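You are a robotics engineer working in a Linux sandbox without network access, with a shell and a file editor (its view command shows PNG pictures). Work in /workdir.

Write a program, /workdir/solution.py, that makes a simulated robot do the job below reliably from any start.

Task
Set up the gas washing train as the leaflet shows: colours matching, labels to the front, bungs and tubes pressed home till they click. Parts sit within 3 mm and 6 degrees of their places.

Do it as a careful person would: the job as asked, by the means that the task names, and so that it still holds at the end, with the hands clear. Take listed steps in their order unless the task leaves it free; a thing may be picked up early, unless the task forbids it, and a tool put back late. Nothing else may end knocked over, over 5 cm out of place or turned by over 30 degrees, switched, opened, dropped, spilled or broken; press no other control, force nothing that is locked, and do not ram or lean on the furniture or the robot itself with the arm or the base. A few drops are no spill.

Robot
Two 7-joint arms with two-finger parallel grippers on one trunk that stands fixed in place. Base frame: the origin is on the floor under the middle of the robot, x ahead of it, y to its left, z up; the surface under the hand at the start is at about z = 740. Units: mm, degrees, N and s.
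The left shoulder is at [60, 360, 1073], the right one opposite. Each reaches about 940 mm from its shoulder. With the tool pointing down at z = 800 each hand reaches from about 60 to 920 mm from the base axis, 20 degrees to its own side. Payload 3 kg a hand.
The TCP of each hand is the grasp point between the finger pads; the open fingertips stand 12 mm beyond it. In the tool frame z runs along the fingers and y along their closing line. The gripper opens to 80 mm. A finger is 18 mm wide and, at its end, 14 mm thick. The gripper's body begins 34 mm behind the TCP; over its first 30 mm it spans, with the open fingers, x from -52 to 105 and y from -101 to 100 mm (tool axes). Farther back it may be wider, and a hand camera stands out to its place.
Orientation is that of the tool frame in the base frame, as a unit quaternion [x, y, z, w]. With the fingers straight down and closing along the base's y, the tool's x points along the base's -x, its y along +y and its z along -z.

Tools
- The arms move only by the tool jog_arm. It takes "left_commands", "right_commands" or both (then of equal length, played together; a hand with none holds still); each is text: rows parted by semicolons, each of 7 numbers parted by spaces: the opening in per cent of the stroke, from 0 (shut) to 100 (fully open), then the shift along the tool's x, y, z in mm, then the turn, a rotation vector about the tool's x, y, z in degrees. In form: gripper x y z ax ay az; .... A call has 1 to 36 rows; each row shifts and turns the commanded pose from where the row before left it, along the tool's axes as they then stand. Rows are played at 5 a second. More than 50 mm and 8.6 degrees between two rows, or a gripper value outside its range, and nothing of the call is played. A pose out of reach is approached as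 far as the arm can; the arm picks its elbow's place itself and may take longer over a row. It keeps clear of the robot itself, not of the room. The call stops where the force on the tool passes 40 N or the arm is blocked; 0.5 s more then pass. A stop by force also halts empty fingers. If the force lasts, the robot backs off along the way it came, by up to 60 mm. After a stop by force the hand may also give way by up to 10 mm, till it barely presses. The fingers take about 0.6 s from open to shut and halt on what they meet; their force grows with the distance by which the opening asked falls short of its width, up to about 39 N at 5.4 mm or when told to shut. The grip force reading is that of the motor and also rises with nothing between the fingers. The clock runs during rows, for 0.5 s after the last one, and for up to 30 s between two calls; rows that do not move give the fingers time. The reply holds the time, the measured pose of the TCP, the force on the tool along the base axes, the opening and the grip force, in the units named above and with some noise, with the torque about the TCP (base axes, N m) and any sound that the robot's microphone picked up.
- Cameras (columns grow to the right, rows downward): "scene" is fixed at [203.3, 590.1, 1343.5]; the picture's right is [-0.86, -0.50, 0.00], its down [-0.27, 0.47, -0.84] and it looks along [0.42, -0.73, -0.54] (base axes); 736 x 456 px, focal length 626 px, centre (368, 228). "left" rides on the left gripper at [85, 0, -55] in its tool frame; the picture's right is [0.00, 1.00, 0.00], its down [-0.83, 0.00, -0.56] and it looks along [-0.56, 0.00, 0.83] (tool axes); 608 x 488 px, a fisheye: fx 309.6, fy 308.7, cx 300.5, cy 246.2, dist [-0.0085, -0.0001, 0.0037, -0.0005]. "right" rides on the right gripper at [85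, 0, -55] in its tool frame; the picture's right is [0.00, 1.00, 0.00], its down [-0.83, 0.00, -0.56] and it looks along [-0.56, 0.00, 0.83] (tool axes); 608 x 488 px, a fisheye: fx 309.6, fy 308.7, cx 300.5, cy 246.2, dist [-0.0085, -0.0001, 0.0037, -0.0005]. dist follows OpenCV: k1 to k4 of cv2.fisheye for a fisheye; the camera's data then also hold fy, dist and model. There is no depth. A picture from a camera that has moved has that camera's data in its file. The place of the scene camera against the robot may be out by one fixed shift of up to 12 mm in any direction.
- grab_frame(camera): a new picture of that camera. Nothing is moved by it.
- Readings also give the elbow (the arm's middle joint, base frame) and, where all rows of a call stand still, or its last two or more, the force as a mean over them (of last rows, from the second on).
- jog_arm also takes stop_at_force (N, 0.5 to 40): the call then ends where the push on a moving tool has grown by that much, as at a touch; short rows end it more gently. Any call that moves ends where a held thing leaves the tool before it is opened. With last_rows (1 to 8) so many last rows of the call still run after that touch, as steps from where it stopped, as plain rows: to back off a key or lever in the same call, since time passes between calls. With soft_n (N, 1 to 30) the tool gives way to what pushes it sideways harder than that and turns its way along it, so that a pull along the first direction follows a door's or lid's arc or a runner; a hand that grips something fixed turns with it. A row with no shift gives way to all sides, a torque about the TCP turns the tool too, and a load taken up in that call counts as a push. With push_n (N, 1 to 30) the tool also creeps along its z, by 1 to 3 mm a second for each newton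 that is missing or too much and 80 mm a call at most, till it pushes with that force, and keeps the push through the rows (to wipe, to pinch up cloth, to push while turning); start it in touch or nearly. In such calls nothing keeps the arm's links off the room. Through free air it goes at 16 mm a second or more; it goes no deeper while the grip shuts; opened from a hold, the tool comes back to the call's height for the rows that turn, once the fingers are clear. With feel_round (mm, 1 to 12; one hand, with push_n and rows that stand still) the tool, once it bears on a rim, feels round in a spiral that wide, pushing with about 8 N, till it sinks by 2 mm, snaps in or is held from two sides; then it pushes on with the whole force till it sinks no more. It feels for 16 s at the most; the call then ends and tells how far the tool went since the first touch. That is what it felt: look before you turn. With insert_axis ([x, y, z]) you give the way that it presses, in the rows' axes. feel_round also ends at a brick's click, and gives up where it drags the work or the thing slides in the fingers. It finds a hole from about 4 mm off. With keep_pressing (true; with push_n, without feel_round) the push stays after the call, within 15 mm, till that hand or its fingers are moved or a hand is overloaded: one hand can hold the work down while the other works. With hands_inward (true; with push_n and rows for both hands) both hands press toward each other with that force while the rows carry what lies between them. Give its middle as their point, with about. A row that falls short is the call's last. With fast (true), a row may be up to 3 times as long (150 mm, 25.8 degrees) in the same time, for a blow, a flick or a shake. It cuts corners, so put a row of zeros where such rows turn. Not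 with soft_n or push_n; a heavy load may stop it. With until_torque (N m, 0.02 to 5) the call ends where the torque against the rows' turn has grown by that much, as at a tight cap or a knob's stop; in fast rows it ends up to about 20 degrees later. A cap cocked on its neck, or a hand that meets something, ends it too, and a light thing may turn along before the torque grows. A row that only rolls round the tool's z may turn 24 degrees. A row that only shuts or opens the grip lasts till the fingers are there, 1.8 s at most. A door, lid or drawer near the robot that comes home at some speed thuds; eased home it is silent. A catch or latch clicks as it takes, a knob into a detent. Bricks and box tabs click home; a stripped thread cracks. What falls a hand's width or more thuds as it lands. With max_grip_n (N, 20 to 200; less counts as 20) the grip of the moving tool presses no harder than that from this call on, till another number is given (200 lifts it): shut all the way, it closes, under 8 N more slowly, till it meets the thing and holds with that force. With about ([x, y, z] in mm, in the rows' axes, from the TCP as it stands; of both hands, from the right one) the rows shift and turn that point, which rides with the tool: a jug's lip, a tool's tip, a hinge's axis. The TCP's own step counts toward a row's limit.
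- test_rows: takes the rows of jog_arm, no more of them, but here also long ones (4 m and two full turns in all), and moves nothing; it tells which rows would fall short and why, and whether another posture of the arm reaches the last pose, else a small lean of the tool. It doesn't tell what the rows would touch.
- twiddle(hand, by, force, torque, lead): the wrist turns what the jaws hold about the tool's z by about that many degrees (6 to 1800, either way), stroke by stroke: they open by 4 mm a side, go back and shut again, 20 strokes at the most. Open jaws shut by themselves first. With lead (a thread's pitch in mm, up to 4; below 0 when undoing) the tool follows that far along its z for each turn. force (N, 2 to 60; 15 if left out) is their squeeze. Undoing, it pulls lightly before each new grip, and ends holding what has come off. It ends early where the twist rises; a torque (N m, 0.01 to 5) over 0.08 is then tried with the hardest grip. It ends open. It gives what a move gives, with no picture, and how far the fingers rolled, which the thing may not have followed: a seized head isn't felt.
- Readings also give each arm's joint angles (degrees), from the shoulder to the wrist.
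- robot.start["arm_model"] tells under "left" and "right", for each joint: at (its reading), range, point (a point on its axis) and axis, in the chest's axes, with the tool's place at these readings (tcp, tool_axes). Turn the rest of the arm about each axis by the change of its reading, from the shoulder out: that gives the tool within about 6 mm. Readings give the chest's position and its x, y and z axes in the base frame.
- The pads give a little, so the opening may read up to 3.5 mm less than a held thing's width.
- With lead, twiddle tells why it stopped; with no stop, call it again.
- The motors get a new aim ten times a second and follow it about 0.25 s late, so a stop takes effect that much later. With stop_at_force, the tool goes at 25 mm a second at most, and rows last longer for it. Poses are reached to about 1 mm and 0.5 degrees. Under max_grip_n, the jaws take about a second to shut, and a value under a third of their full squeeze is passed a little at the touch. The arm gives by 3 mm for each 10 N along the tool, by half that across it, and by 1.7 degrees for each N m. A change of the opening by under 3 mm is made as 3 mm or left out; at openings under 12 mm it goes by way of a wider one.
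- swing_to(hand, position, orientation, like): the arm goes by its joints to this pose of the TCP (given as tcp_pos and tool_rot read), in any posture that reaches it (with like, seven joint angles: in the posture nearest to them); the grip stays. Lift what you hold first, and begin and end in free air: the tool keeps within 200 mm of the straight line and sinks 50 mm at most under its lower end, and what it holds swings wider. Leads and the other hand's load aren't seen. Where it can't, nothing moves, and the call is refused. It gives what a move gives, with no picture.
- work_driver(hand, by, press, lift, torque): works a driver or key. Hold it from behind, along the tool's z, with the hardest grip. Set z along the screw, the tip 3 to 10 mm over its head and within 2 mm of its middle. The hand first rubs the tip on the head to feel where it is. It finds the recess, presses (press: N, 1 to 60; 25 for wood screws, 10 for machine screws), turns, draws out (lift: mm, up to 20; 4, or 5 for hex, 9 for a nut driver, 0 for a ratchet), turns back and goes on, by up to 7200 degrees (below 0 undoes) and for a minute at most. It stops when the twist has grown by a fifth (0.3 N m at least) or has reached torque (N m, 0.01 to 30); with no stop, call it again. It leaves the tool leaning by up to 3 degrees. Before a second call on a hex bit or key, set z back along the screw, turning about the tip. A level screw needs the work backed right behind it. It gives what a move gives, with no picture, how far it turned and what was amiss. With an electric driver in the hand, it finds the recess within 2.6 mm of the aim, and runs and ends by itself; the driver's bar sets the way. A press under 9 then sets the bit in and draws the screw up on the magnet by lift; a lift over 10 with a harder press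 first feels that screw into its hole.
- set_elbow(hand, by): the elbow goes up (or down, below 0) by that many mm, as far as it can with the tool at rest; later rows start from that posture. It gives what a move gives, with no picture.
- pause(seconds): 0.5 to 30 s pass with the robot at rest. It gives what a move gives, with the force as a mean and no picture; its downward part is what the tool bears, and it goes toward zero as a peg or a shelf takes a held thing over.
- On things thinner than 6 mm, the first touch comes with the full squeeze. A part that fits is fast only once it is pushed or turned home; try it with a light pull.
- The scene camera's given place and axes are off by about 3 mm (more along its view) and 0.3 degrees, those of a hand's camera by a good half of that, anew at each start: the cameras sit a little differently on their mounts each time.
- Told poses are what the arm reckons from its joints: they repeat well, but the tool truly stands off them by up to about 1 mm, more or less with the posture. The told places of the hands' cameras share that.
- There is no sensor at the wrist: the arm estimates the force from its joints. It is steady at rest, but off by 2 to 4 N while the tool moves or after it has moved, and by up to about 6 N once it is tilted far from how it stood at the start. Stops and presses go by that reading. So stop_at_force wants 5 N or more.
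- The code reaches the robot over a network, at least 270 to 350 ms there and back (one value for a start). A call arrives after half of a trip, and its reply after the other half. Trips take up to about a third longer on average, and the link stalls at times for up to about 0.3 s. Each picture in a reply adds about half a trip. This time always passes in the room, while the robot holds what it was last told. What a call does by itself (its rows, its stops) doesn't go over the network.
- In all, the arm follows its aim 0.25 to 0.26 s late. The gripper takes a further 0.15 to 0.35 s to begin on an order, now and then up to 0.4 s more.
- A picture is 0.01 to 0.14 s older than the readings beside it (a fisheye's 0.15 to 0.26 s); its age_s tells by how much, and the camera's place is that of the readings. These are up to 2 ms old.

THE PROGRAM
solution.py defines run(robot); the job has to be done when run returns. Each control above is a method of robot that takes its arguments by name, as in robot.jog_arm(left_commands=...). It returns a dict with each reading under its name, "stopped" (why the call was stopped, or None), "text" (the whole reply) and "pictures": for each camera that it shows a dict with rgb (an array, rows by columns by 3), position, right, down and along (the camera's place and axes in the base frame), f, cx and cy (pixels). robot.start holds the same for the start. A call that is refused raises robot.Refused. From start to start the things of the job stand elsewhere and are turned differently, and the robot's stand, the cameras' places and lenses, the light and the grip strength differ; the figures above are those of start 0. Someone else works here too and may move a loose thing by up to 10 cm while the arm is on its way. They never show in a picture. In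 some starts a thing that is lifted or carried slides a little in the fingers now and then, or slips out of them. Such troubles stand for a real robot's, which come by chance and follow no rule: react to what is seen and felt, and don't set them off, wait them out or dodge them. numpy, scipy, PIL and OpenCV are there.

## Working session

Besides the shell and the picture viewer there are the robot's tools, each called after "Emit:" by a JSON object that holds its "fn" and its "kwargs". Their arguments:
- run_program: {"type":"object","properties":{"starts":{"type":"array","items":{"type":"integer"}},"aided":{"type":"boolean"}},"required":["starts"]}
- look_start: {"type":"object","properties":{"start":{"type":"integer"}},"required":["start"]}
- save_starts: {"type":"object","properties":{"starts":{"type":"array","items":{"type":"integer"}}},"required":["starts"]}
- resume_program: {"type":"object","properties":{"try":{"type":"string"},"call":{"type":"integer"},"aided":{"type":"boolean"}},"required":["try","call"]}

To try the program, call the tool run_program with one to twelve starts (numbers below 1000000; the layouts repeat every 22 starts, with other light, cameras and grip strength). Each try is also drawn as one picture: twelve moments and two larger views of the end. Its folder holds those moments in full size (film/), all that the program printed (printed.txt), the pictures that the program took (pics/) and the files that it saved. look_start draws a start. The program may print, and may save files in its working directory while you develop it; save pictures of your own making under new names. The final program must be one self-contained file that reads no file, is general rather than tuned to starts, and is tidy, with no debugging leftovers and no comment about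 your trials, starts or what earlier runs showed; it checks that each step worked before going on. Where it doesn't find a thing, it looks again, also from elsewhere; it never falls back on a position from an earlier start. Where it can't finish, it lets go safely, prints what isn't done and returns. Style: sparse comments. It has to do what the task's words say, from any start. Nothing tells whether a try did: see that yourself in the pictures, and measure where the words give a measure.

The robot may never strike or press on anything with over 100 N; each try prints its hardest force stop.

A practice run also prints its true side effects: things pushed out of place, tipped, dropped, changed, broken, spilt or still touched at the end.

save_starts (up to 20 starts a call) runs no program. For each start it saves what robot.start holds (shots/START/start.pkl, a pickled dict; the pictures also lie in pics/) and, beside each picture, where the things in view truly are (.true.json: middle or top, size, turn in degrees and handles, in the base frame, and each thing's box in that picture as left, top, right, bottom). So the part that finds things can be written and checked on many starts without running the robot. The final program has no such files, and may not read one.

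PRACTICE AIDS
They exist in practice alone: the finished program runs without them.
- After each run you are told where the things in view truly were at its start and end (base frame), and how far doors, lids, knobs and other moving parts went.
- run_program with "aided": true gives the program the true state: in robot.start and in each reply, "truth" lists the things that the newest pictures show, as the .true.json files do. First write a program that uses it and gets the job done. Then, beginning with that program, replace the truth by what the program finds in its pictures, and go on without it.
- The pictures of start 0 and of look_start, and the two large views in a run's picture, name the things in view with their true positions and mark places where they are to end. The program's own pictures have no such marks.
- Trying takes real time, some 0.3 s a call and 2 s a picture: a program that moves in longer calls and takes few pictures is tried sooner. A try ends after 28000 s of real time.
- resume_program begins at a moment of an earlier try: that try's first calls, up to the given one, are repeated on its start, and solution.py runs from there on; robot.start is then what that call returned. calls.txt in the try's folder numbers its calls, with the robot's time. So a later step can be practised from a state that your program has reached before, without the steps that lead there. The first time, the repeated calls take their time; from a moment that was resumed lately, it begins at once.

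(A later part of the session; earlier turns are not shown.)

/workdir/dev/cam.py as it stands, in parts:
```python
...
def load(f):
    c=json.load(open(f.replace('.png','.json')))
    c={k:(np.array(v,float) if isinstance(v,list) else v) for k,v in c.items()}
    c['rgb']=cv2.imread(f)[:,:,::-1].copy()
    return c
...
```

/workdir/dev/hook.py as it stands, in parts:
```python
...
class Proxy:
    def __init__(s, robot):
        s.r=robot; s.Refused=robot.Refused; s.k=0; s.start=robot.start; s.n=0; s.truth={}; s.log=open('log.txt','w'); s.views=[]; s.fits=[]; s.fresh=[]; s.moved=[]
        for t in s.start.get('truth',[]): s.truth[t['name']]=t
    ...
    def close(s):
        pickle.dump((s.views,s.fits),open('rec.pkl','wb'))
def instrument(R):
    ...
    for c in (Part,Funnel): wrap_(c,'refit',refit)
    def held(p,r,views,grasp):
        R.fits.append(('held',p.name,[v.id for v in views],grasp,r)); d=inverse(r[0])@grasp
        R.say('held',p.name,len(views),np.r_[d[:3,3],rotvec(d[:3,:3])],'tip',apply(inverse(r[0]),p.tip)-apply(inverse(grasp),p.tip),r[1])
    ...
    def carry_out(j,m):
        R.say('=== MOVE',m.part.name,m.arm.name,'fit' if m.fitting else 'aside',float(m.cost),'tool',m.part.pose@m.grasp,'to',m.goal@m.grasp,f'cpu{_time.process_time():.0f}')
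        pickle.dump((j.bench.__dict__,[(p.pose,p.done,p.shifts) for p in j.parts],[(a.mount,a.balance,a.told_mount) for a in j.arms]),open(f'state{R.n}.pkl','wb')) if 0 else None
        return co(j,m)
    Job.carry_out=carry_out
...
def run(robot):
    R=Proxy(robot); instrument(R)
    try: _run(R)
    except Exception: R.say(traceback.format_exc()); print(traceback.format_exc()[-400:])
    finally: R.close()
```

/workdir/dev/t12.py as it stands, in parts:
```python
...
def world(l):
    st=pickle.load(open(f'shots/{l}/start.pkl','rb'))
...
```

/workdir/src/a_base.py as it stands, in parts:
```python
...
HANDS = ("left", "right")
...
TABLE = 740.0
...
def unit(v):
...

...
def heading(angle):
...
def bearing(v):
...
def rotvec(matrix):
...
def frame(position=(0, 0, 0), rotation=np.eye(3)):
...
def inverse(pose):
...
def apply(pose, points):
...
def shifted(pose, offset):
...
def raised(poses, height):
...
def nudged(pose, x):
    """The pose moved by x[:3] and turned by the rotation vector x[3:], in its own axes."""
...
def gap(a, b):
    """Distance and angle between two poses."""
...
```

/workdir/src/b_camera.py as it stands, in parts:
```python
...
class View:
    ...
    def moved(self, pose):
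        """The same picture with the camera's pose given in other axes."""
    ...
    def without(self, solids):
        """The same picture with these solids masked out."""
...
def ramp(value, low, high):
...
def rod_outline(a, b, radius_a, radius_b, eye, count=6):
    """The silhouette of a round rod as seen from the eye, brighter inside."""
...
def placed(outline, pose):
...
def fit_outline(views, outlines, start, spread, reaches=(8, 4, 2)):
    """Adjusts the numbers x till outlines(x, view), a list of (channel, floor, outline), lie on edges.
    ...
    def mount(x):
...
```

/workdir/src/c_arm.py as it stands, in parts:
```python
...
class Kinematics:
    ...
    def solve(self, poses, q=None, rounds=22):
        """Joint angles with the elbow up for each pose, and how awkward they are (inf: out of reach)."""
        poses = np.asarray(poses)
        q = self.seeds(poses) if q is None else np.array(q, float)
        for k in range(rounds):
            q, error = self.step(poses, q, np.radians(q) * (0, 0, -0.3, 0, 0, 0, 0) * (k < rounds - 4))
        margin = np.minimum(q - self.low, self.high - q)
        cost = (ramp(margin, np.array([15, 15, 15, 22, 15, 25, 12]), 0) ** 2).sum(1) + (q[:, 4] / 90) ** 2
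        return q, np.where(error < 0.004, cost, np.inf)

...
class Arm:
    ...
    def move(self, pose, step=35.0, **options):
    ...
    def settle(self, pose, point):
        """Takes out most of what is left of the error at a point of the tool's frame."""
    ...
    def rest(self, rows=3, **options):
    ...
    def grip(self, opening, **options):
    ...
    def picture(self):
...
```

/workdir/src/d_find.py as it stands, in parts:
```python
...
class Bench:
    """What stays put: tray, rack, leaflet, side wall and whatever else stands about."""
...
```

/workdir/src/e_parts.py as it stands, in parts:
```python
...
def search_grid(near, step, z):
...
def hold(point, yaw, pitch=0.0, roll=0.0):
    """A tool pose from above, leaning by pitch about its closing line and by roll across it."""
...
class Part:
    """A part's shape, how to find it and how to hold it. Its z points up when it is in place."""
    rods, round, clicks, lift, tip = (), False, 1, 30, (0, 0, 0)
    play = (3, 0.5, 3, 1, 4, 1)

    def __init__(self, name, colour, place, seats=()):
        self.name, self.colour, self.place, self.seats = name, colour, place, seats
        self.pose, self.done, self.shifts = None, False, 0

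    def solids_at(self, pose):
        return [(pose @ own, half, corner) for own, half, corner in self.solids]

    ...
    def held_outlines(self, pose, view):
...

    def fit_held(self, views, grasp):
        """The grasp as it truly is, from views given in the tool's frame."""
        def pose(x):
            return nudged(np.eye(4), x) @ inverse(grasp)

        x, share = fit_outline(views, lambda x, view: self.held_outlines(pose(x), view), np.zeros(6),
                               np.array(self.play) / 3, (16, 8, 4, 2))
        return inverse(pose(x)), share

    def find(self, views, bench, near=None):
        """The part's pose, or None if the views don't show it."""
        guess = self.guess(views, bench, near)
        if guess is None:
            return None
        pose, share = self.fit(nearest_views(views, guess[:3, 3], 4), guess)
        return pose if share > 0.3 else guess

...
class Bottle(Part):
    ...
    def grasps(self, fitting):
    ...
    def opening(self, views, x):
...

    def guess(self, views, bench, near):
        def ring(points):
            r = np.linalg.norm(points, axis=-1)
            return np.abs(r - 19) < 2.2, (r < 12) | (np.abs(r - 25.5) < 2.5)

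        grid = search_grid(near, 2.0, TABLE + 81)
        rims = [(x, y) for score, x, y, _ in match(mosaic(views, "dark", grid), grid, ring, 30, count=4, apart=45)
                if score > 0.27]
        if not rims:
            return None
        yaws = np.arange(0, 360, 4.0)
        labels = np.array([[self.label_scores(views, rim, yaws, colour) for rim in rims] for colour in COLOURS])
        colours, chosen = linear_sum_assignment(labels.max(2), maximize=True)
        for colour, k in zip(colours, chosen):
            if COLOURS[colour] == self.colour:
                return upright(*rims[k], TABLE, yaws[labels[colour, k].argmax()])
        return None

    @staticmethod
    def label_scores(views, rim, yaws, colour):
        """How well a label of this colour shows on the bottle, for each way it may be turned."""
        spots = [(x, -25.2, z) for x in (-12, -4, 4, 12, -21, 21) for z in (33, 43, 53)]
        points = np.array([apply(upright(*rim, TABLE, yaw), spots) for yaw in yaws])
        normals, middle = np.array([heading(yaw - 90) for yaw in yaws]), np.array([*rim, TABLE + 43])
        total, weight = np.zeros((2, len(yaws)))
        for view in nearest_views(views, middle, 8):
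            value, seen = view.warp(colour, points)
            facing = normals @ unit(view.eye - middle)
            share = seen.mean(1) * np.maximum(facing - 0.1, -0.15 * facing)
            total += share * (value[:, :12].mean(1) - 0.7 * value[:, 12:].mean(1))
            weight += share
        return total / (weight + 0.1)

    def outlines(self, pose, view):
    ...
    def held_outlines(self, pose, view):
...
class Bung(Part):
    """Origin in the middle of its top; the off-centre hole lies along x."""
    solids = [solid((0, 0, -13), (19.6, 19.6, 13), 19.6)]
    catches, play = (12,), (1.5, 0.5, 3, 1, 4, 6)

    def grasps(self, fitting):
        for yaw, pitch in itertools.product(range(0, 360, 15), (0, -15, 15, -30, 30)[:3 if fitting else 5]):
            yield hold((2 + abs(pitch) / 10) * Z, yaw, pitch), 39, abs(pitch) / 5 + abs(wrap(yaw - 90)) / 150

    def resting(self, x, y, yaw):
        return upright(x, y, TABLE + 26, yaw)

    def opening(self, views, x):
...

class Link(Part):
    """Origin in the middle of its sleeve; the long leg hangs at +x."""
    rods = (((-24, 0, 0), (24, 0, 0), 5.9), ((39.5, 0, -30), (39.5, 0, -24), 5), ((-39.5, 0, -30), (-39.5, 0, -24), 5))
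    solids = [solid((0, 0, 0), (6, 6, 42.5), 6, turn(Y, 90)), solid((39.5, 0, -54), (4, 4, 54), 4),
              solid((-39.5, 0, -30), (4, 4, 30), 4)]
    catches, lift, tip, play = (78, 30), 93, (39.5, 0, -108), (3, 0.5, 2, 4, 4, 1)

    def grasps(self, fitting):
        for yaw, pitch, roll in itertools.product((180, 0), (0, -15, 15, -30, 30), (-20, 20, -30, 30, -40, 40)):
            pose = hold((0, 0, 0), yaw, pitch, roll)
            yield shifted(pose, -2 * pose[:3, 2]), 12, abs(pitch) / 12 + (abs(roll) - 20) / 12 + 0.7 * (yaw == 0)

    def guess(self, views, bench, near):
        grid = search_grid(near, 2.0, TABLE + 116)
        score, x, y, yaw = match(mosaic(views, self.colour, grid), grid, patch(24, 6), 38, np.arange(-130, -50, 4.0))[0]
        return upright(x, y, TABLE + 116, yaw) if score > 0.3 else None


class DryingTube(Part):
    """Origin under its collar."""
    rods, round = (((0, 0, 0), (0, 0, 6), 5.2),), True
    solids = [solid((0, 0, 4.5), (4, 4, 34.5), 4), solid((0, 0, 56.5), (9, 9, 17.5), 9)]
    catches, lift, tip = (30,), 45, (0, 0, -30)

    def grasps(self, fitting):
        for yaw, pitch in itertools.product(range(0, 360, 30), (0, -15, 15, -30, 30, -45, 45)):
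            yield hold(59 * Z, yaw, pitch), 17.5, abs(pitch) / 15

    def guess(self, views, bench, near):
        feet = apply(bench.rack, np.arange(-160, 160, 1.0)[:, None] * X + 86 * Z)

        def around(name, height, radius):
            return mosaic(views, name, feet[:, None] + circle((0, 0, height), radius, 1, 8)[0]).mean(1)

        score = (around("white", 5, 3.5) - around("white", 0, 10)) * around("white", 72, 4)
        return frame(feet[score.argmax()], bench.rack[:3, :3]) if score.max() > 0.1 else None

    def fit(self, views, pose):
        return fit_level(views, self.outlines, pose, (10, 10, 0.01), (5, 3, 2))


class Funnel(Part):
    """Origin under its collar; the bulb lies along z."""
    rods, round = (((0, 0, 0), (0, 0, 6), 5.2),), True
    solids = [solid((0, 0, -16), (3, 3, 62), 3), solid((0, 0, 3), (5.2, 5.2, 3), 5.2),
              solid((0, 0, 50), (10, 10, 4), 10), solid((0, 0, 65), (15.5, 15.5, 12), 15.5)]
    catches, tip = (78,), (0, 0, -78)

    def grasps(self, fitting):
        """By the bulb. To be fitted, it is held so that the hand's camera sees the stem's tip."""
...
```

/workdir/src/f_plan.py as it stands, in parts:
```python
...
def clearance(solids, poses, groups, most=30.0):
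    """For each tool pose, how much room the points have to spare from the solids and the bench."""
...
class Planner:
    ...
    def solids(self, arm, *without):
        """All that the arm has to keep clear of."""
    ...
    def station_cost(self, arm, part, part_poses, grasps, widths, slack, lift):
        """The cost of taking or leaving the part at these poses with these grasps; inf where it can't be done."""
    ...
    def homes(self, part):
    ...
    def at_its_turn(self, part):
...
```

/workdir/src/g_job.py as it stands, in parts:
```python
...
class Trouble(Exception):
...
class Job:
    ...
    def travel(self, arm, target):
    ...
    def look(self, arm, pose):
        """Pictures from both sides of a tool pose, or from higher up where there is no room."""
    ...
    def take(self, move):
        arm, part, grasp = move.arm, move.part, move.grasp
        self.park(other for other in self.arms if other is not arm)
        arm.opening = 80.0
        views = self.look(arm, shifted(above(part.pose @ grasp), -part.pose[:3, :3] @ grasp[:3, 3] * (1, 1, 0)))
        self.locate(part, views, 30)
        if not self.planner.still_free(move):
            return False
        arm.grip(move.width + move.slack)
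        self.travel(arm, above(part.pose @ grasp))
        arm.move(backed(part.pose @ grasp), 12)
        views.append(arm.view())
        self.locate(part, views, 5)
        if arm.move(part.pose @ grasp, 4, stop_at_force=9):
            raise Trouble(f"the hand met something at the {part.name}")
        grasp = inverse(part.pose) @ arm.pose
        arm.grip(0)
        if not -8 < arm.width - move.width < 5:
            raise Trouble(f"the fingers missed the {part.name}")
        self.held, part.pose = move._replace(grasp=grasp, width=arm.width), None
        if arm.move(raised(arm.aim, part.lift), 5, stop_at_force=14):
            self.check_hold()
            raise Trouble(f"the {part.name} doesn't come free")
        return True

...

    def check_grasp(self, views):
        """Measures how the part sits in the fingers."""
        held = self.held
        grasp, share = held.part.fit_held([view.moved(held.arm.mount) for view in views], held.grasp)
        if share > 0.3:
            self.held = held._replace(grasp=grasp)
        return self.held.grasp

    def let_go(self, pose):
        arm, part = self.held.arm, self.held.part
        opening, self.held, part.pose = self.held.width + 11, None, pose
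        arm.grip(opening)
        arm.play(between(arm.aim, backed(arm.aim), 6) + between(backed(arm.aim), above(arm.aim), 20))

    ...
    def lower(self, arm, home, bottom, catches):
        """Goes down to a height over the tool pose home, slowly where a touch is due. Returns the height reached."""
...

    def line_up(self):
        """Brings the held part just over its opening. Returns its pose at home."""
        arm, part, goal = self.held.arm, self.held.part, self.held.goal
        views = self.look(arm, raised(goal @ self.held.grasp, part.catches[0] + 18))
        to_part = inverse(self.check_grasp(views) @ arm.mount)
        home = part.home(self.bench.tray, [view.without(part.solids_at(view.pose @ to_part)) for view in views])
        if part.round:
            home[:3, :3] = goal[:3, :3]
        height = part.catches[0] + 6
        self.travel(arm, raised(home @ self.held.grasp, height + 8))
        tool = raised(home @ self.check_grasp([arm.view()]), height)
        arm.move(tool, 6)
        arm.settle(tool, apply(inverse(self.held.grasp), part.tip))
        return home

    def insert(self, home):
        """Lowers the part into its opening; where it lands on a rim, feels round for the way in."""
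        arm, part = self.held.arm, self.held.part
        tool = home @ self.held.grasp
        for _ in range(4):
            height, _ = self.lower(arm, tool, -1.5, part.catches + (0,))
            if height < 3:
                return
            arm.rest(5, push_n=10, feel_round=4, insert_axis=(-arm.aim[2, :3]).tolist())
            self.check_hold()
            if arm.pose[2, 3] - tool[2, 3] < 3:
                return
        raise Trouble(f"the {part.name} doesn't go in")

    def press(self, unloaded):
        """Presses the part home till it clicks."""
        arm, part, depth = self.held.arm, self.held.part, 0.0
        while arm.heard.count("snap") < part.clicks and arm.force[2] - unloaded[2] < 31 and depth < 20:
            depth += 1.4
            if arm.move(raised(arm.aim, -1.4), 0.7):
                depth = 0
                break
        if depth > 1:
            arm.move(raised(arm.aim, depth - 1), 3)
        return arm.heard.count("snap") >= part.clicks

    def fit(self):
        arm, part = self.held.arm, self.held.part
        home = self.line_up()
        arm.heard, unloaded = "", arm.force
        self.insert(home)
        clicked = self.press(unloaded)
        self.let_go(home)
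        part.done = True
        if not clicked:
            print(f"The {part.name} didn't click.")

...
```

View /workdir/view/m.png

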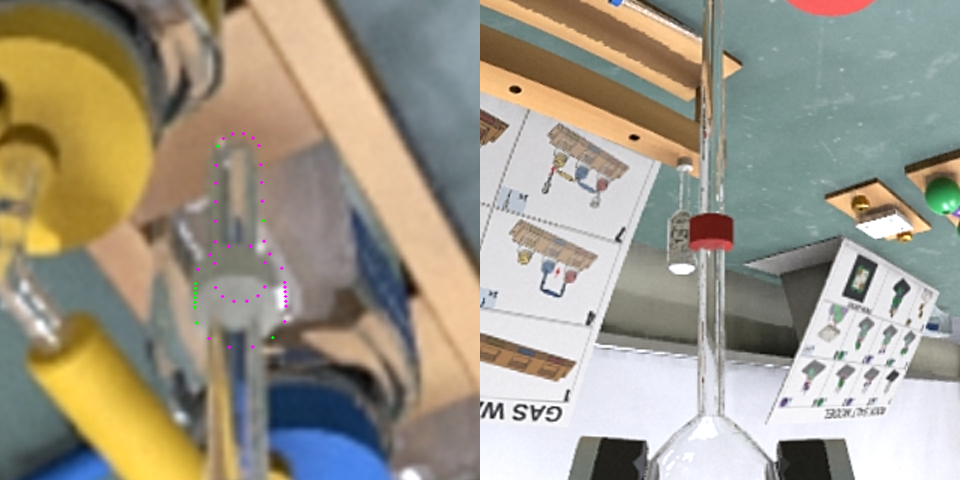

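```bash
cd /workdir && export OMP_NUM_THREADS=1 OPENBLAS_NUM_THREADS=1; cat > dev/t18.py <<'E'
import sys; sys.path.insert(0,'/workdir/dev')
from t12 import *
np.set_printoptions(precision=1,suppress=True,linewidth=150)
P=world(21); a=P.arms[1]; k=a.kinematics
print(k.low,k.high); print(k.points); print(k.axes)
f=P.parts[8]; g=next(iter(f.grasps(True)))[0]
for arm in P.arms:
  H=P.homes(f)[::2]; T=raised(H@g,95)
  q,c=arm.kinematics.solve(T)
  with P.at_its_turn(f): sc=P.station_cost(arm,f,H,g,31,8,93)
  for t,qq,cc,s in zip(T,q,c,sc): print(arm.name[0],round(bearing(t[:,0])),qq.round().astype(int),round(cc,1),round(s,1))
E
python3 dev/t18.py
```

```text
[-159.  -94. -159.   30. -159.  -28. -204.] [159.  94. 159. 169. 159. 174. 114.]
[[  59.9 -359.8 1073.2]
 [  59.9 -359.8 1073.2]
 [  49.  -361.  1389. ]
 [ 129.8 -344.7 1391.9]
 [ 497.6 -271.1 1275.5]
 [ 497.6 -271.1 1275.5]
 [ 583.9 -253.9 1168.5]]
[[ 0.   0.   1. ]
 [-0.1  1.   0. ]
 [-0.  -0.   1. ]
 [-0.2  1.  -0. ]
 [ 0.9  0.2 -0.5]
 [-0.2  1.  -0. ]
 [-0.  -0.  -1. ]]
l 90 [  10   14    1  116   54   55 -114] 0.4 1.3
l 120 [  16    8    2  127   70   29 -101] 0.6 2.5
l 150 [ 18   9  10 128  82   0 -85] 0.8 1.8
l -180 [ 19   8  -3 128 -80  11  92] 0.8 1.6
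l -150 [ 27   9  -2 124 -64  38 105] 0.6 inf
l -120 [ 34  17  -4 111 -48  63 114] inf inf
l -90 [ 48  30 -20  92 -27  83 114] inf inf
l -60 [  23   41    8   69  -26  108 -204] inf inf
l -30 [  22   51    0   51   -6  121 -189] 0.0 0.2
l 0 [  16   48    0   56   12  117 -163] 0.0 0.1
l 30 [  10   36    0   77   27  100 -142] 0.1 0.3
l 60 [   8   24    1   99   40   79 -127] 0.2 0.6
r 90 [  54   85  -13   30  -37  128 -204] inf inf
r 120 [ 55  66  -9  30 -32 101 108] inf inf
r 150 [ 51  41  -1  74 -47  64 101] 0.3 inf
r -180 [ 47  32  -2  93 -54  35  85] 0.4 inf
r -150 [ 47  30  -9 102 -31   6  40] 0.1 0.2
r -120 [ 37  30   7 100  45  12 -59] 0.3 0.6
r -90 [ 35  33   2  90  53  42 -90] 0.3 inf
r -60 [  32   45    1   67   45   72 -104] 0.2 0.8
r -30 [  29   82   22   30   20  118 -105] inf inf
r 0 [ 78  94 108  30  98 174  57] inf inf
r 30 [ 56  94  80  30  96 174  11] inf inf
r 60 [  32   94  -66   30  -97  162 -204] inf inf
```

```bash
cd /workdir && for r in 017 018; do awk '/MOVE red bung/{exit} /MOVE|lower|feel|held|home|TROUBLE/{print} /push=10/{print}' runs/${r}_start21/log.txt | cut -c1-140; done; awk '/MOVE blue bung/,/MOVE yellow bung/' runs/018_start21/log.txt | tail -18 | cut -c1-90;  awk '/MOVE yellow link/,/MOVE thistle/' runs/018_start21/log.txt | tail -20 | cut -c1-90
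```

```text
#36 === MOVE thistle funnel right aside 7.86 tool [715.5 -327.8 757.2 y-168.5 l175.1] to [571.6 -330.0 756.9 y0.0 l175.0] cpu23
#55 lower 0.70 True
#57 === MOVE red bottle right fit 0.00 tool [559.7 52.7 797.0 y35.4 l180.0] to [634.2 149.9 803.0 y-179.8 l180.0] cpu27
#74 held red bottle 2 [-0.6, 0.0, 0.1, -0.6, -0.1, 0.2] tip [-0.8, 0.6, 0.1] 1.00
#74 home red bottle [635.7 149.7 746.0 y-89.8 l0.0] vs tray [1.5, -0.2]
#76 held red bottle 1 [-0.0, 0.0, 0.1, 0.0, 0.1, -0.0] tip [0.0, 0.0, 0.1] 1.00
#78 lower 0.14 False
#80 === MOVE blue bottle left fit 3.24 tool [721.6 352.6 797.0 y-81.5 l180.0] to [634.5 59.9 803.0 y-179.8 l180.0] cpu29
#101 held blue bottle 2 [-0.4, 0.7, 0.5, 0.5, -0.0, -0.3] tip [-0.4, 0.2, 0.5] 1.00
#101 home blue bottle [634.4 60.3 746.0 y-89.8 l0.0] vs tray [-0.1, 0.4]
#103 held blue bottle 1 [0.0, 0.0, -0.0, -0.1, -0.0, -0.1] tip [-0.0, 0.1, -0.0] 1.00
#106 lower -0.25 True
#108 === MOVE yellow bottle left aside 4.24 tool [575.9 378.6 820.0 y-102.6 l180.0] to [470.0 -110.0 820.0 y-60.0 l180.0] cpu33
#123 lower 0.20 True
#125 === MOVE yellow bottle right fit 3.24 tool [470.0 -110.0 797.0 y120.0 l180.0] to [634.8 -30.1 803.0 y-179.8 l180.0] cpu35
#142 held yellow bottle 2 [-0.4, -0.0, 0.3, 0.1, 0.0, -0.2] tip [-0.3, -0.1, 0.3] 1.00
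#142 home yellow bottle [635.9 -29.9 746.0 y-89.8 l0.0] vs tray [1.1, 0.3]
#144 held yellow bottle 1 [-0.1, 0.0, 0.1, 0.1, 0.1, -0.0] tip [0.1, -0.0, 0.1] 1.00
#146 lower 13.63 True
147 t303.7 jog r push=10 feel=4 p[635.3, -31.0, 804.0] w49.7 F[-0.3, -0.7, 1.8] q[26, 41, 4, 100, -4, 39, 32] stopped in row 5 (right hand):
147 t303.7 jog r push=10 feel=4 p[635.3, -31.0, 804.0] w49.7 F[-0.3, -0.7, 1.8] q[26, 41, 4, 100, -4, 39, 32] stopped in row 5 (right hand):
#147 feel ['the right tool went since the first touch: [-0.5, -1.4, -13.8]']
#36 === MOVE thistle funnel right aside 6.87 tool [716.3 -327.7 759.4 y-168.5 l174.3] to [571.6 -330.0 756.9 y0.0 l175.0] cpu22
#55 lower -1.12 True
#57 === MOVE red bottle right fit 0.00 tool [559.7 52.6 797.0 y34.4 l180.0] to [634.1 149.9 803.0 y-179.8 l180.0] cpu26
#74 held red bottle 2 [-0.2, -0.1, -0.2, -0.2, -0.0, 0.2] tip [-0.2, 0.1, -0.2] 1.00
#74 home red bottle [635.7 149.8 746.0 y-89.8 l0.0] vs tray [1.7, -0.0]
#76 held red bottle 1 [0.0, -0.0, -0.0, -0.0, 0.0, 0.0] tip [0.0, 0.0, -0.0] 1.00
#78 lower 0.29 False
#80 === MOVE blue bottle left fit 3.24 tool [721.2 352.6 797.0 y-80.2 l180.0] to [634.4 59.9 803.0 y-179.8 l180.0] cpu28
#101 held blue bottle 2 [-0.6, -0.7, 0.1, 0.2, -0.3, -0.5] tip [-0.9, -0.9, 0.1] 1.00
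#101 home blue bottle [634.5 60.5 746.0 y-89.8 l0.0] vs tray [0.1, 0.6]
#103 held blue bottle 1 [-0.0, 0.0, 0.1, -0.0, 0.0, -0.0] tip [0.0, 0.0, 0.1] 1.00
#105 lower 13.54 True
106 t214.9 jog l push=10 feel=4 p[634.6, 60.1, 803.3] w49.8 F[1.0, 0.8, 0.3] q[24, 39, 4, 105, -4, 36, 30] stopped in row 5 (left hand): it 
106 t214.9 jog l push=10 feel=4 p[634.6, 60.1, 803.3] w49.8 F[1.0, 0.8, 0.3] q[24, 39, 4, 105, -4, 36, 30] stopped in row 5 (left hand): it 
#106 feel ['the left tool went since the first touch: [0.5, -0.6, -13.5]']
#108 === MOVE yellow bottle left fit 3.29 tool [576.1 378.5 797.0 y84.1 l180.0] to [634.7 -30.1 803.0 y-179.8 l180.0] cpu33
#112 === MOVE yellow bottle left aside 4.24 tool [576.6 379.3 820.0 y-101.1 l180.0] to [470.0 -110.0 820.0 y-60.0 l180.0] cpu37
#120 !!! TROUBLE the yellow bottle isn't where it was
#159 === MOVE yellow bottle left fit 3.24 tool [583.4 328.8 797.0 y76.0 l180.0] to [634.7 -30.1 803.0 y-179.8 l180.0] cpu47
#174 held yellow bottle 2 [-0.1, 0.3, -0.2, 0.2, 0.0, 0.2] tip [-0.0, 0.2, -0.2] 1.00
#174 home yellow bottle [634.5 -29.6 746.0 y-89.8 l0.0] vs tray [-0.3, 0.5]
#176 held yellow bottle 1 [-0.1, -0.0, 0.1, 0.1, 0.1, 0.0] tip [-0.0, -0.1, 0.1] 1.00
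#178 lower -0.39 False
231 t441.4 jog r  p[636.5, 60.1, 863.8] w37.1 F[0.7, -1.4, 0.1] q[40, 43, -5, 85, 4, 53, 3
232 t442.4 jog r  p[635.8, 59.6, 864.0] w37.1 F[1.2, -1.8, 1.1] q[40, 43, -5, 85, 4, 53, 3
233 t446.1 jog r stop=7 p[636.2, 59.4, 847.9] w37.1 F[-0.4, -1.6, 4.8] q[40, 45, -5, 85, 4
#233 lower 1.76 False
234 t447.4 jog r  p[635.9, 59.4, 847.8] w37.1 F[0.0, -1.2, 6.2] q[40, 45, -5, 86, 4, 51, 3
235 t448.6 jog r  p[636.1, 59.6, 847.8] w37.1 F[-1.5, -2.1, 9.4] q[40, 45, -5, 85, 4, 51, 
236 t449.9 jog r  p[636.0, 59.7, 847.7] w37.1 F[-1.6, -2.0, 11.1] q[40, 45, -5, 85, 4, 51,
237 t451.1 jog r  p[636.1, 59.8, 847.7] w37.1 F[-2.6, -3.2, 14.4] q[40, 45, -5, 85, 4, 51,
238 t452.4 jog r  p[636.3, 60.3, 847.6] w37.1 F[-3.8, -3.8, 16.5] q[40, 45, -5, 85, 4, 51,
239 t453.7 jog r  p[636.3, 60.5, 847.6] w37.1 F[-4.4, -4.2, 18.3] q[40, 45, -5, 85, 4, 51,
240 t454.9 jog r  p[636.4, 60.7, 847.5] w37.1 F[-5.2, -4.8, 20.0] q[40, 45, -5, 85, 4, 51,
241 t456.2 jog r  p[636.5, 60.7, 847.4] w37.1 F[-5.2, -4.5, 22.6] q[40, 45, -5, 85, 4, 50,
242 t457.5 jog r  p[636.5, 60.4, 846.6] w37.1 F[-7.4, -4.3, 23.5] q[40, 45, -5, 85, 4, 50,
243 t459.2 jog r  p[636.5, 60.3, 846.7] w37.1 F[0.4, -0.3, 4.2] q[40, 45, -5, 85, 4, 50, 3
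#243 press True ['snap']
244 t461.3 jog r  p[636.5, 60.3, 846.6] w45.1 F[0.8, 0.2, -0.7] q[40, 45, -5, 86, 4, 50, 3
245 t463.7 jog r  p[636.3, 60.0, 918.7] w45.1 F[1.7, -0.8, -0.6] q[40, 39, -5, 85, 4, 57, 
#245 === MOVE yellow bung left fit 1.69 tool [620.1 -138.8 768.0 y51.7 l180.0] to [634.5 -
343 t651.4 jog r  p[635.8, 8.3, 960.5] w10.6 F[1.1, 0.1, 0.5] q[29, 24, 6, 108, -25, 34, -
344 t652.5 jog r  p[635.8, 8.3, 959.4] w10.6 F[0.7, 0.1, 0.1] q[29, 24, 6, 108, -25, 34, -
345 t660.1 jog r stop=7 p[635.4, 8.2, 876.5] w10.6 F[0.4, 0.3, 2.1] q[32, 32, 1, 109, -28,
#345 lower 0.72 False
346 t661.4 jog r  p[635.8, 8.4, 876.4] w10.6 F[-1.4, -0.1, 4.0] q[32, 32, 1, 108, -28, 25,
347 t662.7 jog r  p[636.3, 8.5, 876.2] w10.6 F[-1.6, -0.3, 5.8] q[32, 32, 1, 108, -28, 25,
348 t664.0 jog r  p[636.2, 8.8, 875.8] w10.6 F[-0.4, 0.1, 8.1] q[32, 32, 0, 108, -28, 25, 
349 t665.3 jog r  p[636.2, 8.9, 875.8] w10.6 F[-1.2, -0.2, 11.4] q[33, 32, 0, 108, -29, 25
350 t666.6 jog r  p[636.3, 8.9, 875.8] w10.6 F[-3.0, -1.5, 13.9] q[33, 32, 0, 108, -29, 25
351 t667.8 jog r  p[636.4, 9.0, 875.8] w10.6 F[-2.8, -1.9, 15.1] q[33, 32, 0, 108, -29, 25
352 t669.0 jog r  p[636.5, 9.0, 875.7] w10.6 F[-3.5, -2.4, 18.2] q[33, 32, 0, 108, -29, 24
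353 t670.3 jog r  p[636.7, 9.0, 875.9] w10.6 F[-3.7, -2.5, 20.1] q[32, 32, 0, 108, -29, 24
354 t671.6 jog r  p[637.1, 9.5, 875.6] w10.6 F[-4.4, -3.4, 23.1] q[33, 32, 0, 108, -29, 24
355 t672.9 jog r  p[637.6, 9.7, 875.6] w10.6 F[-4.7, -3.8, 25.1] q[33, 32, 0, 108, -29, 24
356 t674.1 jog r  p[637.4, 9.3, 875.0] w10.7 F[-5.1, -5.6, 26.6] q[33, 32, 0, 108, -29, 24
357 t676.0 jog r  p[636.9, 8.9, 874.7] w10.6 F[-1.1, 0.2, 1.9] q[32, 32, 1, 108, -28, 25, 
#357 press True ['snap']
358 t677.9 jog r  p[637.3, 8.1, 873.6] w21.6 F[-1.2, -0.6, -0.5] q[32, 32, 1, 108, -28, 24
359 t680.4 jog r  p[628.4, 7.2, 946.7] w21.6 F[1.2, -0.6, -0.8] q[30, 24, 4, 110, -25, 31,
#359 === MOVE thistle funnel right fit 3.64 tool [572.1 -328.6 757.0 y-179.6 l138.3] to [6
```

```bash
cd /workdir
python3 - <<'E'
p='src/c_arm.py'; s=open(p).read()
s=s.replace('''        return q, np.where(error < 0.004, cost, np.inf)''','''        straight_wrist = ramp(np.abs(q[:, 5]), 22, 6)
        return q, np.where((error < 0.004) & (straight_wrist < 1), cost + 1.5 * straight_wrist ** 2, np.inf)''')
open(p,'w').write(s)

p='src/e_parts.py'; s=open(p).read()
old=s[s.index('    def fit_held(self, views, grasp):'):s.index('    def find(self, views, bench, near=None):')]
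new='''    def fit_held(self, views, grasp, more=lambda pose, view: []):
        """The grasp as it truly is, from views given in the tool's frame."""
        def pose(x):
            return nudged(np.eye(4), x) @ inverse(grasp)

        x, share = fit_outline(views, lambda x, view: self.held_outlines(pose(x), view) + more(pose(x), view),
                               np.zeros(6), np.array(self.play) / 3, (16, 8, 4, 2))
        return inverse(pose(x)), share

'''
s=s.replace(old,new)
s=s.replace("play = (3, 0.5, 3, 1, 4, 1)","play = (3, 0.2, 3, 1, 4, 1)").replace("(1.5, 0.5, 3, 1, 4, 6)","(1.5, 0.3, 3, 1, 4, 6)").replace("(3, 0.5, 2, 4, 4, 1)","(1.5, 0.15, 1.5, 4, 4, 0.7)")
s=s.replace('''        for yaw, pitch, roll in itertools.product((180, 0), (0, -15, 15, -30, 30), (-20, 20, -30, 30, -40, 40)):
            pose = hold((0, 0, 0), yaw, pitch, roll)
            yield shifted(pose, -2 * pose[:3, 2]), 12, abs(pitch) / 12 + (abs(roll) - 20) / 12 + 0.7 * (yaw == 0)
''','''        """With the camera on the short leg's side, the hand has to lean aside for it to see the long one."""
        for yaw, pitch, roll in itertools.product((180, 0), (0, -15, 15, -30, 30), range(-40, 41, 10)):
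            pose = hold((0, 0, 0), yaw, pitch, roll)
            if yaw or abs(roll) >= 20:
                yield shifted(pose, -2 * pose[:3, 2]), 12, abs(pitch) / 12 + abs(roll) / 20 + 0.7 * (yaw == 0)
''')
s=s.replace('''    def guess(self, views, bench, near):
        grid = search_grid(near, 3.0, TABLE + 26)''','''    @staticmethod
    def bare(points, margin):
        """Which points of the top's plane lie this far inside the rim and off the holes."""
        middle, aside = (np.linalg.norm(points[..., :2] - (x, 0), axis=-1) for x in (0, 11))
        return np.minimum(19.6 - middle, np.minimum(middle, aside) - 4) > margin

    def guess(self, views, bench, near):
        grid = search_grid(near, 3.0, TABLE + 26)''')
s=s.replace('''class Link(Part):''','''class Tube(Part):
    """A glass part, whose tip goes into the last of its seats first."""

    def tip_outlines(self, pose, view, top):
        """The glass tip where the view shows it in front of the bung, whose pose is top."""
        eye, tip = apply(inverse(pose), view.eye), np.array(self.tip, float)
        outline = placed(rod_outline(tip, tip + 28 * Z, 3, 3, eye, 10)[:, :30], pose) * np.array([1, 1, -1])[:, None, None]
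        points, eye = apply(inverse(top), outline[0]), apply(inverse(top), view.eye)
        behind = eye + (points - eye) * eye[2] / (eye[2] - points[:, 2:])
        return [(self.seats[-1][0].colour + "ness", np.where(Bung.bare(behind, 1.5), 0.03, np.inf), outline)]


class Link(Tube):''').replace("class DryingTube(Part)","class DryingTube(Tube)").replace("class Funnel(Part)","class Funnel(Tube)")
open(p,'w').write(s)

p='src/g_job.py'; s=open(p).read()
s=s.replace('''        grasp = inverse(part.pose) @ arm.pose
        arm.grip(0)
''','''        miss = inverse(part.pose @ grasp) @ arm.pose
        grasp = nudged(grasp, np.r_[miss[:3, 3], rotvec(miss[:3, :3])] * (1, 0, 1, 0, 1, 0))  # the pads centre the part
        arm.grip(0)
''')
old=s[s.index('    def line_up(self):'):s.index('    def press(self, unloaded):')]
new='''    def seat(self, views):
        """Where the held part goes, as these views show it."""
        arm, part, goal = self.held.arm, self.held.part, self.held.goal
        others = [shape for p in self.parts if p.done and isinstance(p, Tube) for shape in p.solids_at(p.pose)]
        to_part = inverse(self.held.grasp @ arm.mount)
        home = part.home(self.bench.tray, [view.without(part.solids_at(view.pose @ to_part) + others) for view in views])
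        return frame(home[:3, 3], (goal if part.round else home)[:3, :3])

    def sight_tip(self, home):
        """Holds a tube's tip in front of the bung's bare top, and measures both in one picture."""
        arm, part, bung = self.held.arm, self.held.part, self.held.part.seats[-1][0]
        tool = raised(home @ self.held.grasp, part.catches[0] + 12)
        eye, tip = apply(tool, arm.mount[:3, 3]), apply(raised(home, part.catches[0] + 12), part.tip)
        behind = eye + (tip - eye) * (eye[2] - bung.pose[2, 3]) / (eye[2] - tip[2])
        spots = apply(bung.pose, [r * heading(a) for r in (11, 13) for a in range(0, 360, 15)])
        trails = spots[:, None] + np.arange(-3, 13, 1.5)[:, None] * unit((behind - eye) * (1, 1, 0))
        poses = np.array([shifted(tool, spot - behind) for spot in spots])
        room = clearance(self.planner.solids(arm), poses, self.outline(arm))
        score = (bung.bare(apply(inverse(bung.pose), trails), 3.5) * np.linspace(2, 1, trails.shape[1])).sum(1)
        self.travel(arm, poses[np.argmax(score + 2 * np.minimum(room, 4))])
        view = arm.view()
        top = arm.mount @ inverse(view.pose) @ bung.pose
        self.check_grasp([view], lambda pose, seen: part.tip_outlines(pose, seen, top))
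        return self.seat([view])

    def line_up(self):
        """Brings the held part just over its opening. Returns its pose at home."""
        arm, part, goal = self.held.arm, self.held.part, self.held.goal
        views = self.look(arm, raised(goal @ self.held.grasp, part.catches[0] + 18))
        self.check_grasp(views)
        home = self.seat(views)
        if isinstance(part, Tube):
            home = self.sight_tip(home)
        else:
            self.travel(arm, raised(home @ self.held.grasp, part.catches[0] + 14))
            self.check_grasp([arm.view()], least=2.5)
        tool = raised(home @ self.held.grasp, part.catches[0] + 6)
        arm.move(tool, 6)
        arm.settle(tool, apply(inverse(self.held.grasp), part.tip))
        return home

    def insert(self, home):
        """Lowers the part into its opening. Where it lands on a rim, a bottle feels its way in; the others come out."""
        arm, part = self.held.arm, self.held.part
        tool = home @ self.held.grasp
        height, _ = self.lower(arm, tool, -1.5, part.catches + (0,))
        if height > 3 and isinstance(part, Bottle):
            arm.rest(5, push_n=10, feel_round=4, insert_axis=(-arm.aim[2, :3]).tolist())
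            height, _ = self.lower(arm, tool, -1.5, (0,))
        if height > 3:
            arm.move(raised(arm.aim, part.catches[0] + 15 - height), 4, stop_at_force=14)
        return height <= 3

'''
s=s.replace(old,new)
old=s[s.index('    def check_grasp(self, views):'):s.index('    def let_go(self, pose):')]
new='''    def check_grasp(self, views, more=lambda pose, view: [], least=0.0):
        """Measures how the part sits in the fingers; a change of less than least is taken for noise."""
        held = self.held
        grasp, share = held.part.fit_held([view.moved(held.arm.mount) for view in views], held.grasp, more)
        if share > 0.3 and gap(grasp, held.grasp)[0] > least:
            self.held = held._replace(grasp=grasp)

'''
s=s.replace(old,new)
s=s.replace('''        home = self.line_up()
        arm.heard, unloaded = "", arm.force
        self.insert(home)
''','''        for _ in range(4):
            home = self.line_up()
            arm.heard, unloaded = "", arm.force
            if self.insert(home):
                break
        else:
            raise Trouble(f"the {part.name} doesn't go in")
''')
open(p,'w').write(s)

p='dev/hook.py'; s=open(p).read()
s=s.replace("def held(p,r,views,grasp):","def held(p,r,views,grasp,more=None):")
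s=s.replace("R.fits.append(('held',p.name,[v.id for v in views],grasp,r))","R.fits.append(('held',p.name,[v.id for v in views],grasp,r,[(s.name,s.pose) for s,x in p.seats]))")
old=s[s.index("        pickle.dump((j.bench"):s.index("        return co(j,m)")]
new='''        R.states[R.n]=pickle.dumps(dict(bench={a:b for a,b in j.bench.__dict__.items() if a not in('grid','covered')},parts=[(p.pose,p.done,p.shifts) for p in j.parts],arms=[{a:(b.__dict__ if a=='kinematics' else b) for a,b in x.__dict__.items() if a not in('robot','readings')} for x in j.arms],readings={a:b for a,b in j.arms[0].readings.items() if a not in('pictures','truth')}))
'''
s=s.replace(old,new)
s=s.replace("s.moved=[]","s.moved=[]; s.states={}")
s=s.replace("        pickle.dump((s.views,s.fits),open('rec.pkl','wb'))","        pickle.dump((s.views,s.fits),open('rec.pkl','wb')); pickle.dump(s.states,open('states.pkl','wb'))")
s=s.replace("    R=Proxy(robot); instrument(R)\n","    R=Proxy(robot); instrument(R); R.n=globals().get('FIRST',0)\n")
open(p,'w').write(s)
E
cat > resume <<'E'
#!/bin/bash
# ./resume RUN CALL [devfiles]: builds a solution that carries on from the state logged at that call
cd /workdir
python3 - "$1" "$2" > /tmp/res.py <<'P'
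import sys,glob,pickle,base64
st=pickle.load(open(glob.glob(f'runs/{sys.argv[1]}*')[0]+'/states.pkl','rb'))[int(sys.argv[2])]
print(f'''
import base64
FIRST={sys.argv[2]}
_S=pickle.loads(base64.b64decode({base64.b64encode(st)!r}))
def _arm(self,robot,name,readings):
    readings.update({{a:b for a,b in _S['readings'].items() if a not in robot.start}})
    self.__dict__=dict(_S['arms'][HANDS.index(name)],robot=robot,readings=readings)
    k=Kinematics.__new__(Kinematics); k.__dict__=self.kinematics; self.kinematics=k
Arm.__init__=_arm
def _begin(self):
    self.bench=Bench.__new__(Bench); self.bench.__dict__=_S['bench']
    for p,s in zip(self.parts,_S['parts']): p.pose,p.done,p.shifts=s
    self.planner=Planner(self.arms,self.bench,self.parts)
Job.begin=_begin
''')
P
shift; shift
./build dev/hook.py /tmp/res.py "$@"
E
chmod +x resume; cat > dev/x1.py <<'E'
def _rec(self,arm):
    if self.held:
        p=self.held.part; arm.move(raised(arm.aim,60),10); self.travel(arm,frame((450,-200*(-arm.side),900),arm.aim[:3,:3])); self.held=None; arm.grip(80); p.done=True; p.pose=frame((0,0,0)); return
    _rec0(self,arm)
_rec0=Job.recover; Job.recover=_rec
E
./build dev/hook.py dev/x1.py; export OMP_NUM_THREADS=1 OPENBLAS_NUM_THREADS=1; python3 dev/t12.py 21 14 12
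```

```text
1653 solution.py
21 <Fun R9 11/4>470,230> | R0.0 L3.2 L3.2 L1.5 R1.5 R1.7 L3.8 R0.5 L4.3[-90/42>-180/43] L0.0 t11
14 | R0.0 <bBo L5 -42/0>430,-50> L3.2 R3.2 L1.8 R1.6 R1.8 R2.5 R0.0 R5.5[-113/42>150/43] L0.0 t12
12 <Fun L16 3/5>430,-130> | R0.0 L4.6 <yBo R4 164/0>590,-330> R3.2 L1.6 R1.5 R1.6 R1.4 R0.0 R4.5[90/42>150/43] L0.0 t12
```

Emit:
{"fn": "run_program", "kwargs": {"starts": [21], "aided": true}}

```text
start 21: the program ran to its end; ended at 627 s after 336 calls; force stops 0; side effects: none; picture: runs/019_start21/film.png
truly, at the start (base frame, mm): generator bottle middle [561.0, 53.0, 782.0], turned 127.0 degrees; wash bottle middle [723.0, 353.0, 782.0], turned 10.0 degrees; trap bottle middle [577.0, 379.0, 782.0], turned 169.0 degrees; red bung middle [708.0, 280.0, 753.0], turned -79.0 degrees; blue bung middle [787.0, -226.0, 753.0], turned 25.0 degrees; yellow bung middle [620.0, -138.0, 753.0], turned 173.0 degrees; blue link tube middle [794.0, 142.0, 805.0], turned -90.0 degrees; yellow link tube middle [794.0, -27.0, 805.0], turned -90.0 degrees; thistle funnel middle [777.0, -315.0, 749.0], turned -61.0 degrees; drying tube middle [794.0, 222.0, 848.0], turned -90.0 degrees; tubing rack middle [794.0, 77.0, 783.0], turned -90.0 degrees; sodium ball middle [649.0, 500.0, 763.0], turned -90.0 degrees
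truly, at the end (base frame, mm): generator bottle middle [635.0, 150.0, 788.0], turned -90.0 degrees; wash bottle middle [635.0, 61.0, 788.0], turned -89.0 degrees; trap bottle middle [577.0, 379.0, 782.0], turned 169.0 degrees; red bung middle [635.0, 150.0, 831.0], turned -89.0 degrees; blue bung middle [635.0, 61.0, 831.0], turned -87.0 degrees; yellow bung middle [639.0, -36.0, 759.0], turned -93.0 degrees; blue link tube middle [635.0, 100.0, 823.0], turned -90.0 degrees; yellow link tube middle [508.0, -172.0, 755.0], turned -35.0 degrees; thistle funnel middle [530.0, -191.0, 749.0], turned -73.0 degrees; drying tube middle [738.0, -80.0, 750.0], turned 127.0 degrees; sodium ball middle [649.0, 500.0, 763.0], turned -90.0 degrees; chloride ball middle [649.0, 560.0, 772.0], turned -90.0 degrees
no clear way: looking again.
The yellow bottle isn't in place.
The yellow bung didn't click.
the yellow link tube doesn't go in: looking again.
The drying tube didn't click.
```

```bash
cd /workdir && grep "^#" runs/019_start21/log.txt | cut -c1-170 | grep -v "refit.* [23] \[" | awk '/MOVE yellow bottle/,0' | head -70
```

```text
(no output)
```

```bash
cd /workdir && grep "^#" runs/019_start21/log.txt | cut -c1-170 | grep -v "refit.* [23] \[" | head -70
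```

```text
#36 === MOVE thistle funnel right aside 7.64 tool [716.4 -328.0 758.9 y-168.4 l174.1] to [470.0 168.4 756.9 y-90.0 l175.0] cpu13
#47 !!! TROUBLE no clear way
#50 === MOVE red bottle right fit 0.00 tool [559.6 52.4 797.0 y35.3 l180.0] to [634.1 149.8 803.0 y-179.8 l180.0] cpu16
#68 held red bottle 2 [-0.7, -0.2, -0.5, -0.3, -0.1, 0.2] tip [-0.8, 0.1, -0.5] 1.00
#68 home red bottle [636.0 149.5 746.0 y-89.8 l0.0] vs tray [1.9, -0.3]
#70 held red bottle 1 [-0.1, -0.0, 0.1, -0.0, 0.1, 0.0] tip [0.0, 0.0, 0.1] 1.00
#73 lower 14.07 True
#74 feel ['the right tool went since the first touch: [-0.9, 0.3, -13.7]']
#75 lower 0.27 False
#75 press True []
#77 === MOVE blue bottle left fit 3.24 tool [721.5 352.6 797.0 y-80.9 l180.0] to [634.4 59.8 803.0 y-179.8 l180.0] cpu18
#98 held blue bottle 2 [-0.7, 0.0, 0.5, 0.0, 0.2, 0.3] tip [-0.5, -0.0, 0.5] 1.00
#98 home blue bottle [634.5 60.5 746.0 y-89.8 l0.0] vs tray [0.1, 0.7]
#100 held blue bottle 1 [-0.0, -0.0, 0.0, -0.1, -0.0, 0.0] tip [-0.0, 0.1, 0.0] 1.00
#102 lower 13.47 True
#103 feel ['the left tool went since the first touch: [0.4, -0.4, -13.7]']
#104 lower -0.33 False
#104 press True []
#106 === MOVE red bung left fit 1.47 tool [706.5 280.0 768.0 y-169.0 l180.0] to [636.0 149.5 846.0 y-179.8 l180.0] cpu22
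#121 held red bung 2 [-1.3, -0.0, 0.4, 0.1, -0.9, -1.8] tip [-1.3, -0.0, 0.4] 0.95
#121 home red bung [633.7 150.6 844.0 y-89.8 l0.0] vs tray [-0.3, 0.8]
#123 held red bung 1 [0.7, -0.1, -0.6, 0.2, 0.4, 0.7] tip [0.7, -0.1, -0.6] 0.76
#126 lower 0.80 False
#135 press True ['snap']
#137 === MOVE blue bung right fit 1.47 tool [787.7 -226.8 768.0 y-64.8 l180.0] to [634.5 60.5 846.0 y-179.8 l180.0] cpu24
#153 held blue bung 2 [-0.1, -0.1, -0.1, -0.3, -0.7, 0.2] tip [-0.1, -0.1, -0.1] 0.99
#153 home blue bung [635.9 59.1 844.0 y-89.8 l0.0] vs tray [1.5, -0.7]
#155 held blue bung 1 [1.5, 0.0, -1.1, -0.1, 0.8, 0.5] tip [1.6, 0.0, -1.1] 0.77
#157 lower 1.73 True
#168 press True ['snap']
#170 === MOVE yellow bung left fit 0.00 tool [620.4 -138.5 768.0 y82.4 l180.0] to [634.7 -30.2 846.0 y-179.8 l180.0] cpu25
#190 held yellow bung 2 [0.1, -0.0, 0.6, -0.0, -0.8, -0.7] tip [0.0, -0.0, 0.6] 0.95
#190 home yellow bung [634.7 -30.2 844.0 y-89.8 l0.0] vs tray [0.0, 0.0]
#192 held yellow bung 1 [0.2, 0.0, -0.1, 0.0, -0.3, 0.2] tip [0.1, 0.0, -0.1] 0.98
#195 lower -2.24 False
#211 press False []
#213 === MOVE blue link tube left fit 3.82 tool [793.0 140.9 857.8 y96.8 l155.2] to [634.2 98.8 875.8 y96.8 l155.2] cpu27
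#228 held blue link tube 2 [-0.5, 0.0, 0.5, -0.4, 1.9, 0.0] tip [2.5, 0.7, 2.8] 0.74
#228 home blue link tube [634.7 99.6 874.0 y-90.3 l0.0] vs tray [0.4, 0.3]
#230 held blue link tube 1 [-0.2, -0.1, 0.8, -0.1, -2.3, -0.6] tip [-4.2, 0.7, -1.7] 0.52
#230 home blue link tube [634.5 99.5 874.0 y-90.2 l0.0] vs tray [0.2, 0.2]
#232 lower -0.00 False
#241 press True ['snap']
#243 === MOVE yellow link tube right fit 0.54 tool [794.1 -28.1 858.0 y-89.4 l170.0] to [634.2 9.2 876.0 y-89.8 l170.0] cpu29
#259 held yellow link tube 2 [0.4, 0.3, 0.7, -3.3, -0.3, -3.0] tip [0.8, 4.5, -0.3] 0.59
#259 home yellow link tube [634.9 9.3 874.0 y-90.3 l0.0] vs tray [0.3, -0.0]
#261 held yellow link tube 1 [-0.2, 1.6, -0.5, 2.6, 2.5, -0.9] tip [4.8, -3.9, -1.4] 0.47
#261 home yellow link tube [634.9 9.3 874.0 y-90.3 l0.0] vs tray [0.3, 0.0]
#263 lower 27.03 True
#268 held yellow link tube 2 [0.6, -0.5, -0.2, -1.4, -4.2, 1.1] tip [-7.6, 2.8, 2.2] 0.65
#268 home yellow link tube [635.1 9.3 874.0 y-90.6 l0.0] vs tray [0.6, -0.0]
#270 held yellow link tube 1 [-0.4, 0.0, 0.7, 0.9, 1.1, 0.6] tip [1.4, -1.3, 0.3] 0.76
#270 home yellow link tube [635.3 9.1 874.0 y-90.9 l0.0] vs tray [0.8, -0.2]
#273 lower 28.55 True
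#278 held yellow link tube 2 [0.0, -0.8, -0.4, -2.3, 0.5, 0.3] tip [0.8, 3.7, -1.7] 0.53
#278 home yellow link tube [634.5 9.2 874.0 y-89.7 l0.0] vs tray [-0.1, -0.1]
#280 held yellow link tube 1 [0.0, 0.5, -0.2, 0.7, 0.6, -0.7] tip [1.5, -1.3, -0.3] 0.57
#280 home yellow link tube [634.5 9.4 874.0 y-89.7 l0.0] vs tray [-0.1, 0.1]
#283 lower 26.99 True
#288 held yellow link tube 2 [-0.1, -0.7, 0.3, -2.0, -2.6, 0.8] tip [-5.4, 3.6, 1.2] 0.65
#288 home yellow link tube [634.9 9.3 874.0 y-90.3 l0.0] vs tray [0.3, -0.0]
#290 held yellow link tube 1 [0.0, -0.0, -0.1, 0.8, 1.0, 0.4] tip [1.7, -1.3, -0.3] 0.61
#290 home yellow link tube [634.7 9.1 874.0 y-89.9 l0.0] vs tray [0.1, -0.2]
#292 lower 5.91 True
#293 !!! TROUBLE the yellow link tube doesn't go in
#296 === MOVE drying tube left fit 0.00 tool [793.5 221.8 885.0 y-89.8 l180.0] to [634.8 -41.2 903.0 y-119.8 l180.0] cpu36
#312 held drying tube 2 [0.1, -0.0, 1.0, 0.2, 0.3, -0.0] tip [0.6, -0.3, 1.0] 0.21
#312 home drying tube [634.8 -41.2 844.0 y-89.8 l0.0] vs tray [0.0, -0.0]
#314 held drying tube 1 [0.6, -0.1, 2.1, 0.3, -2.0, 0.0] tip [-2.4, -0.5, 2.1] 0.59
#314 home drying tube [634.8 -41.2 844.0 y-89.8 l0.0] vs tray [0.0, -0.0]
```

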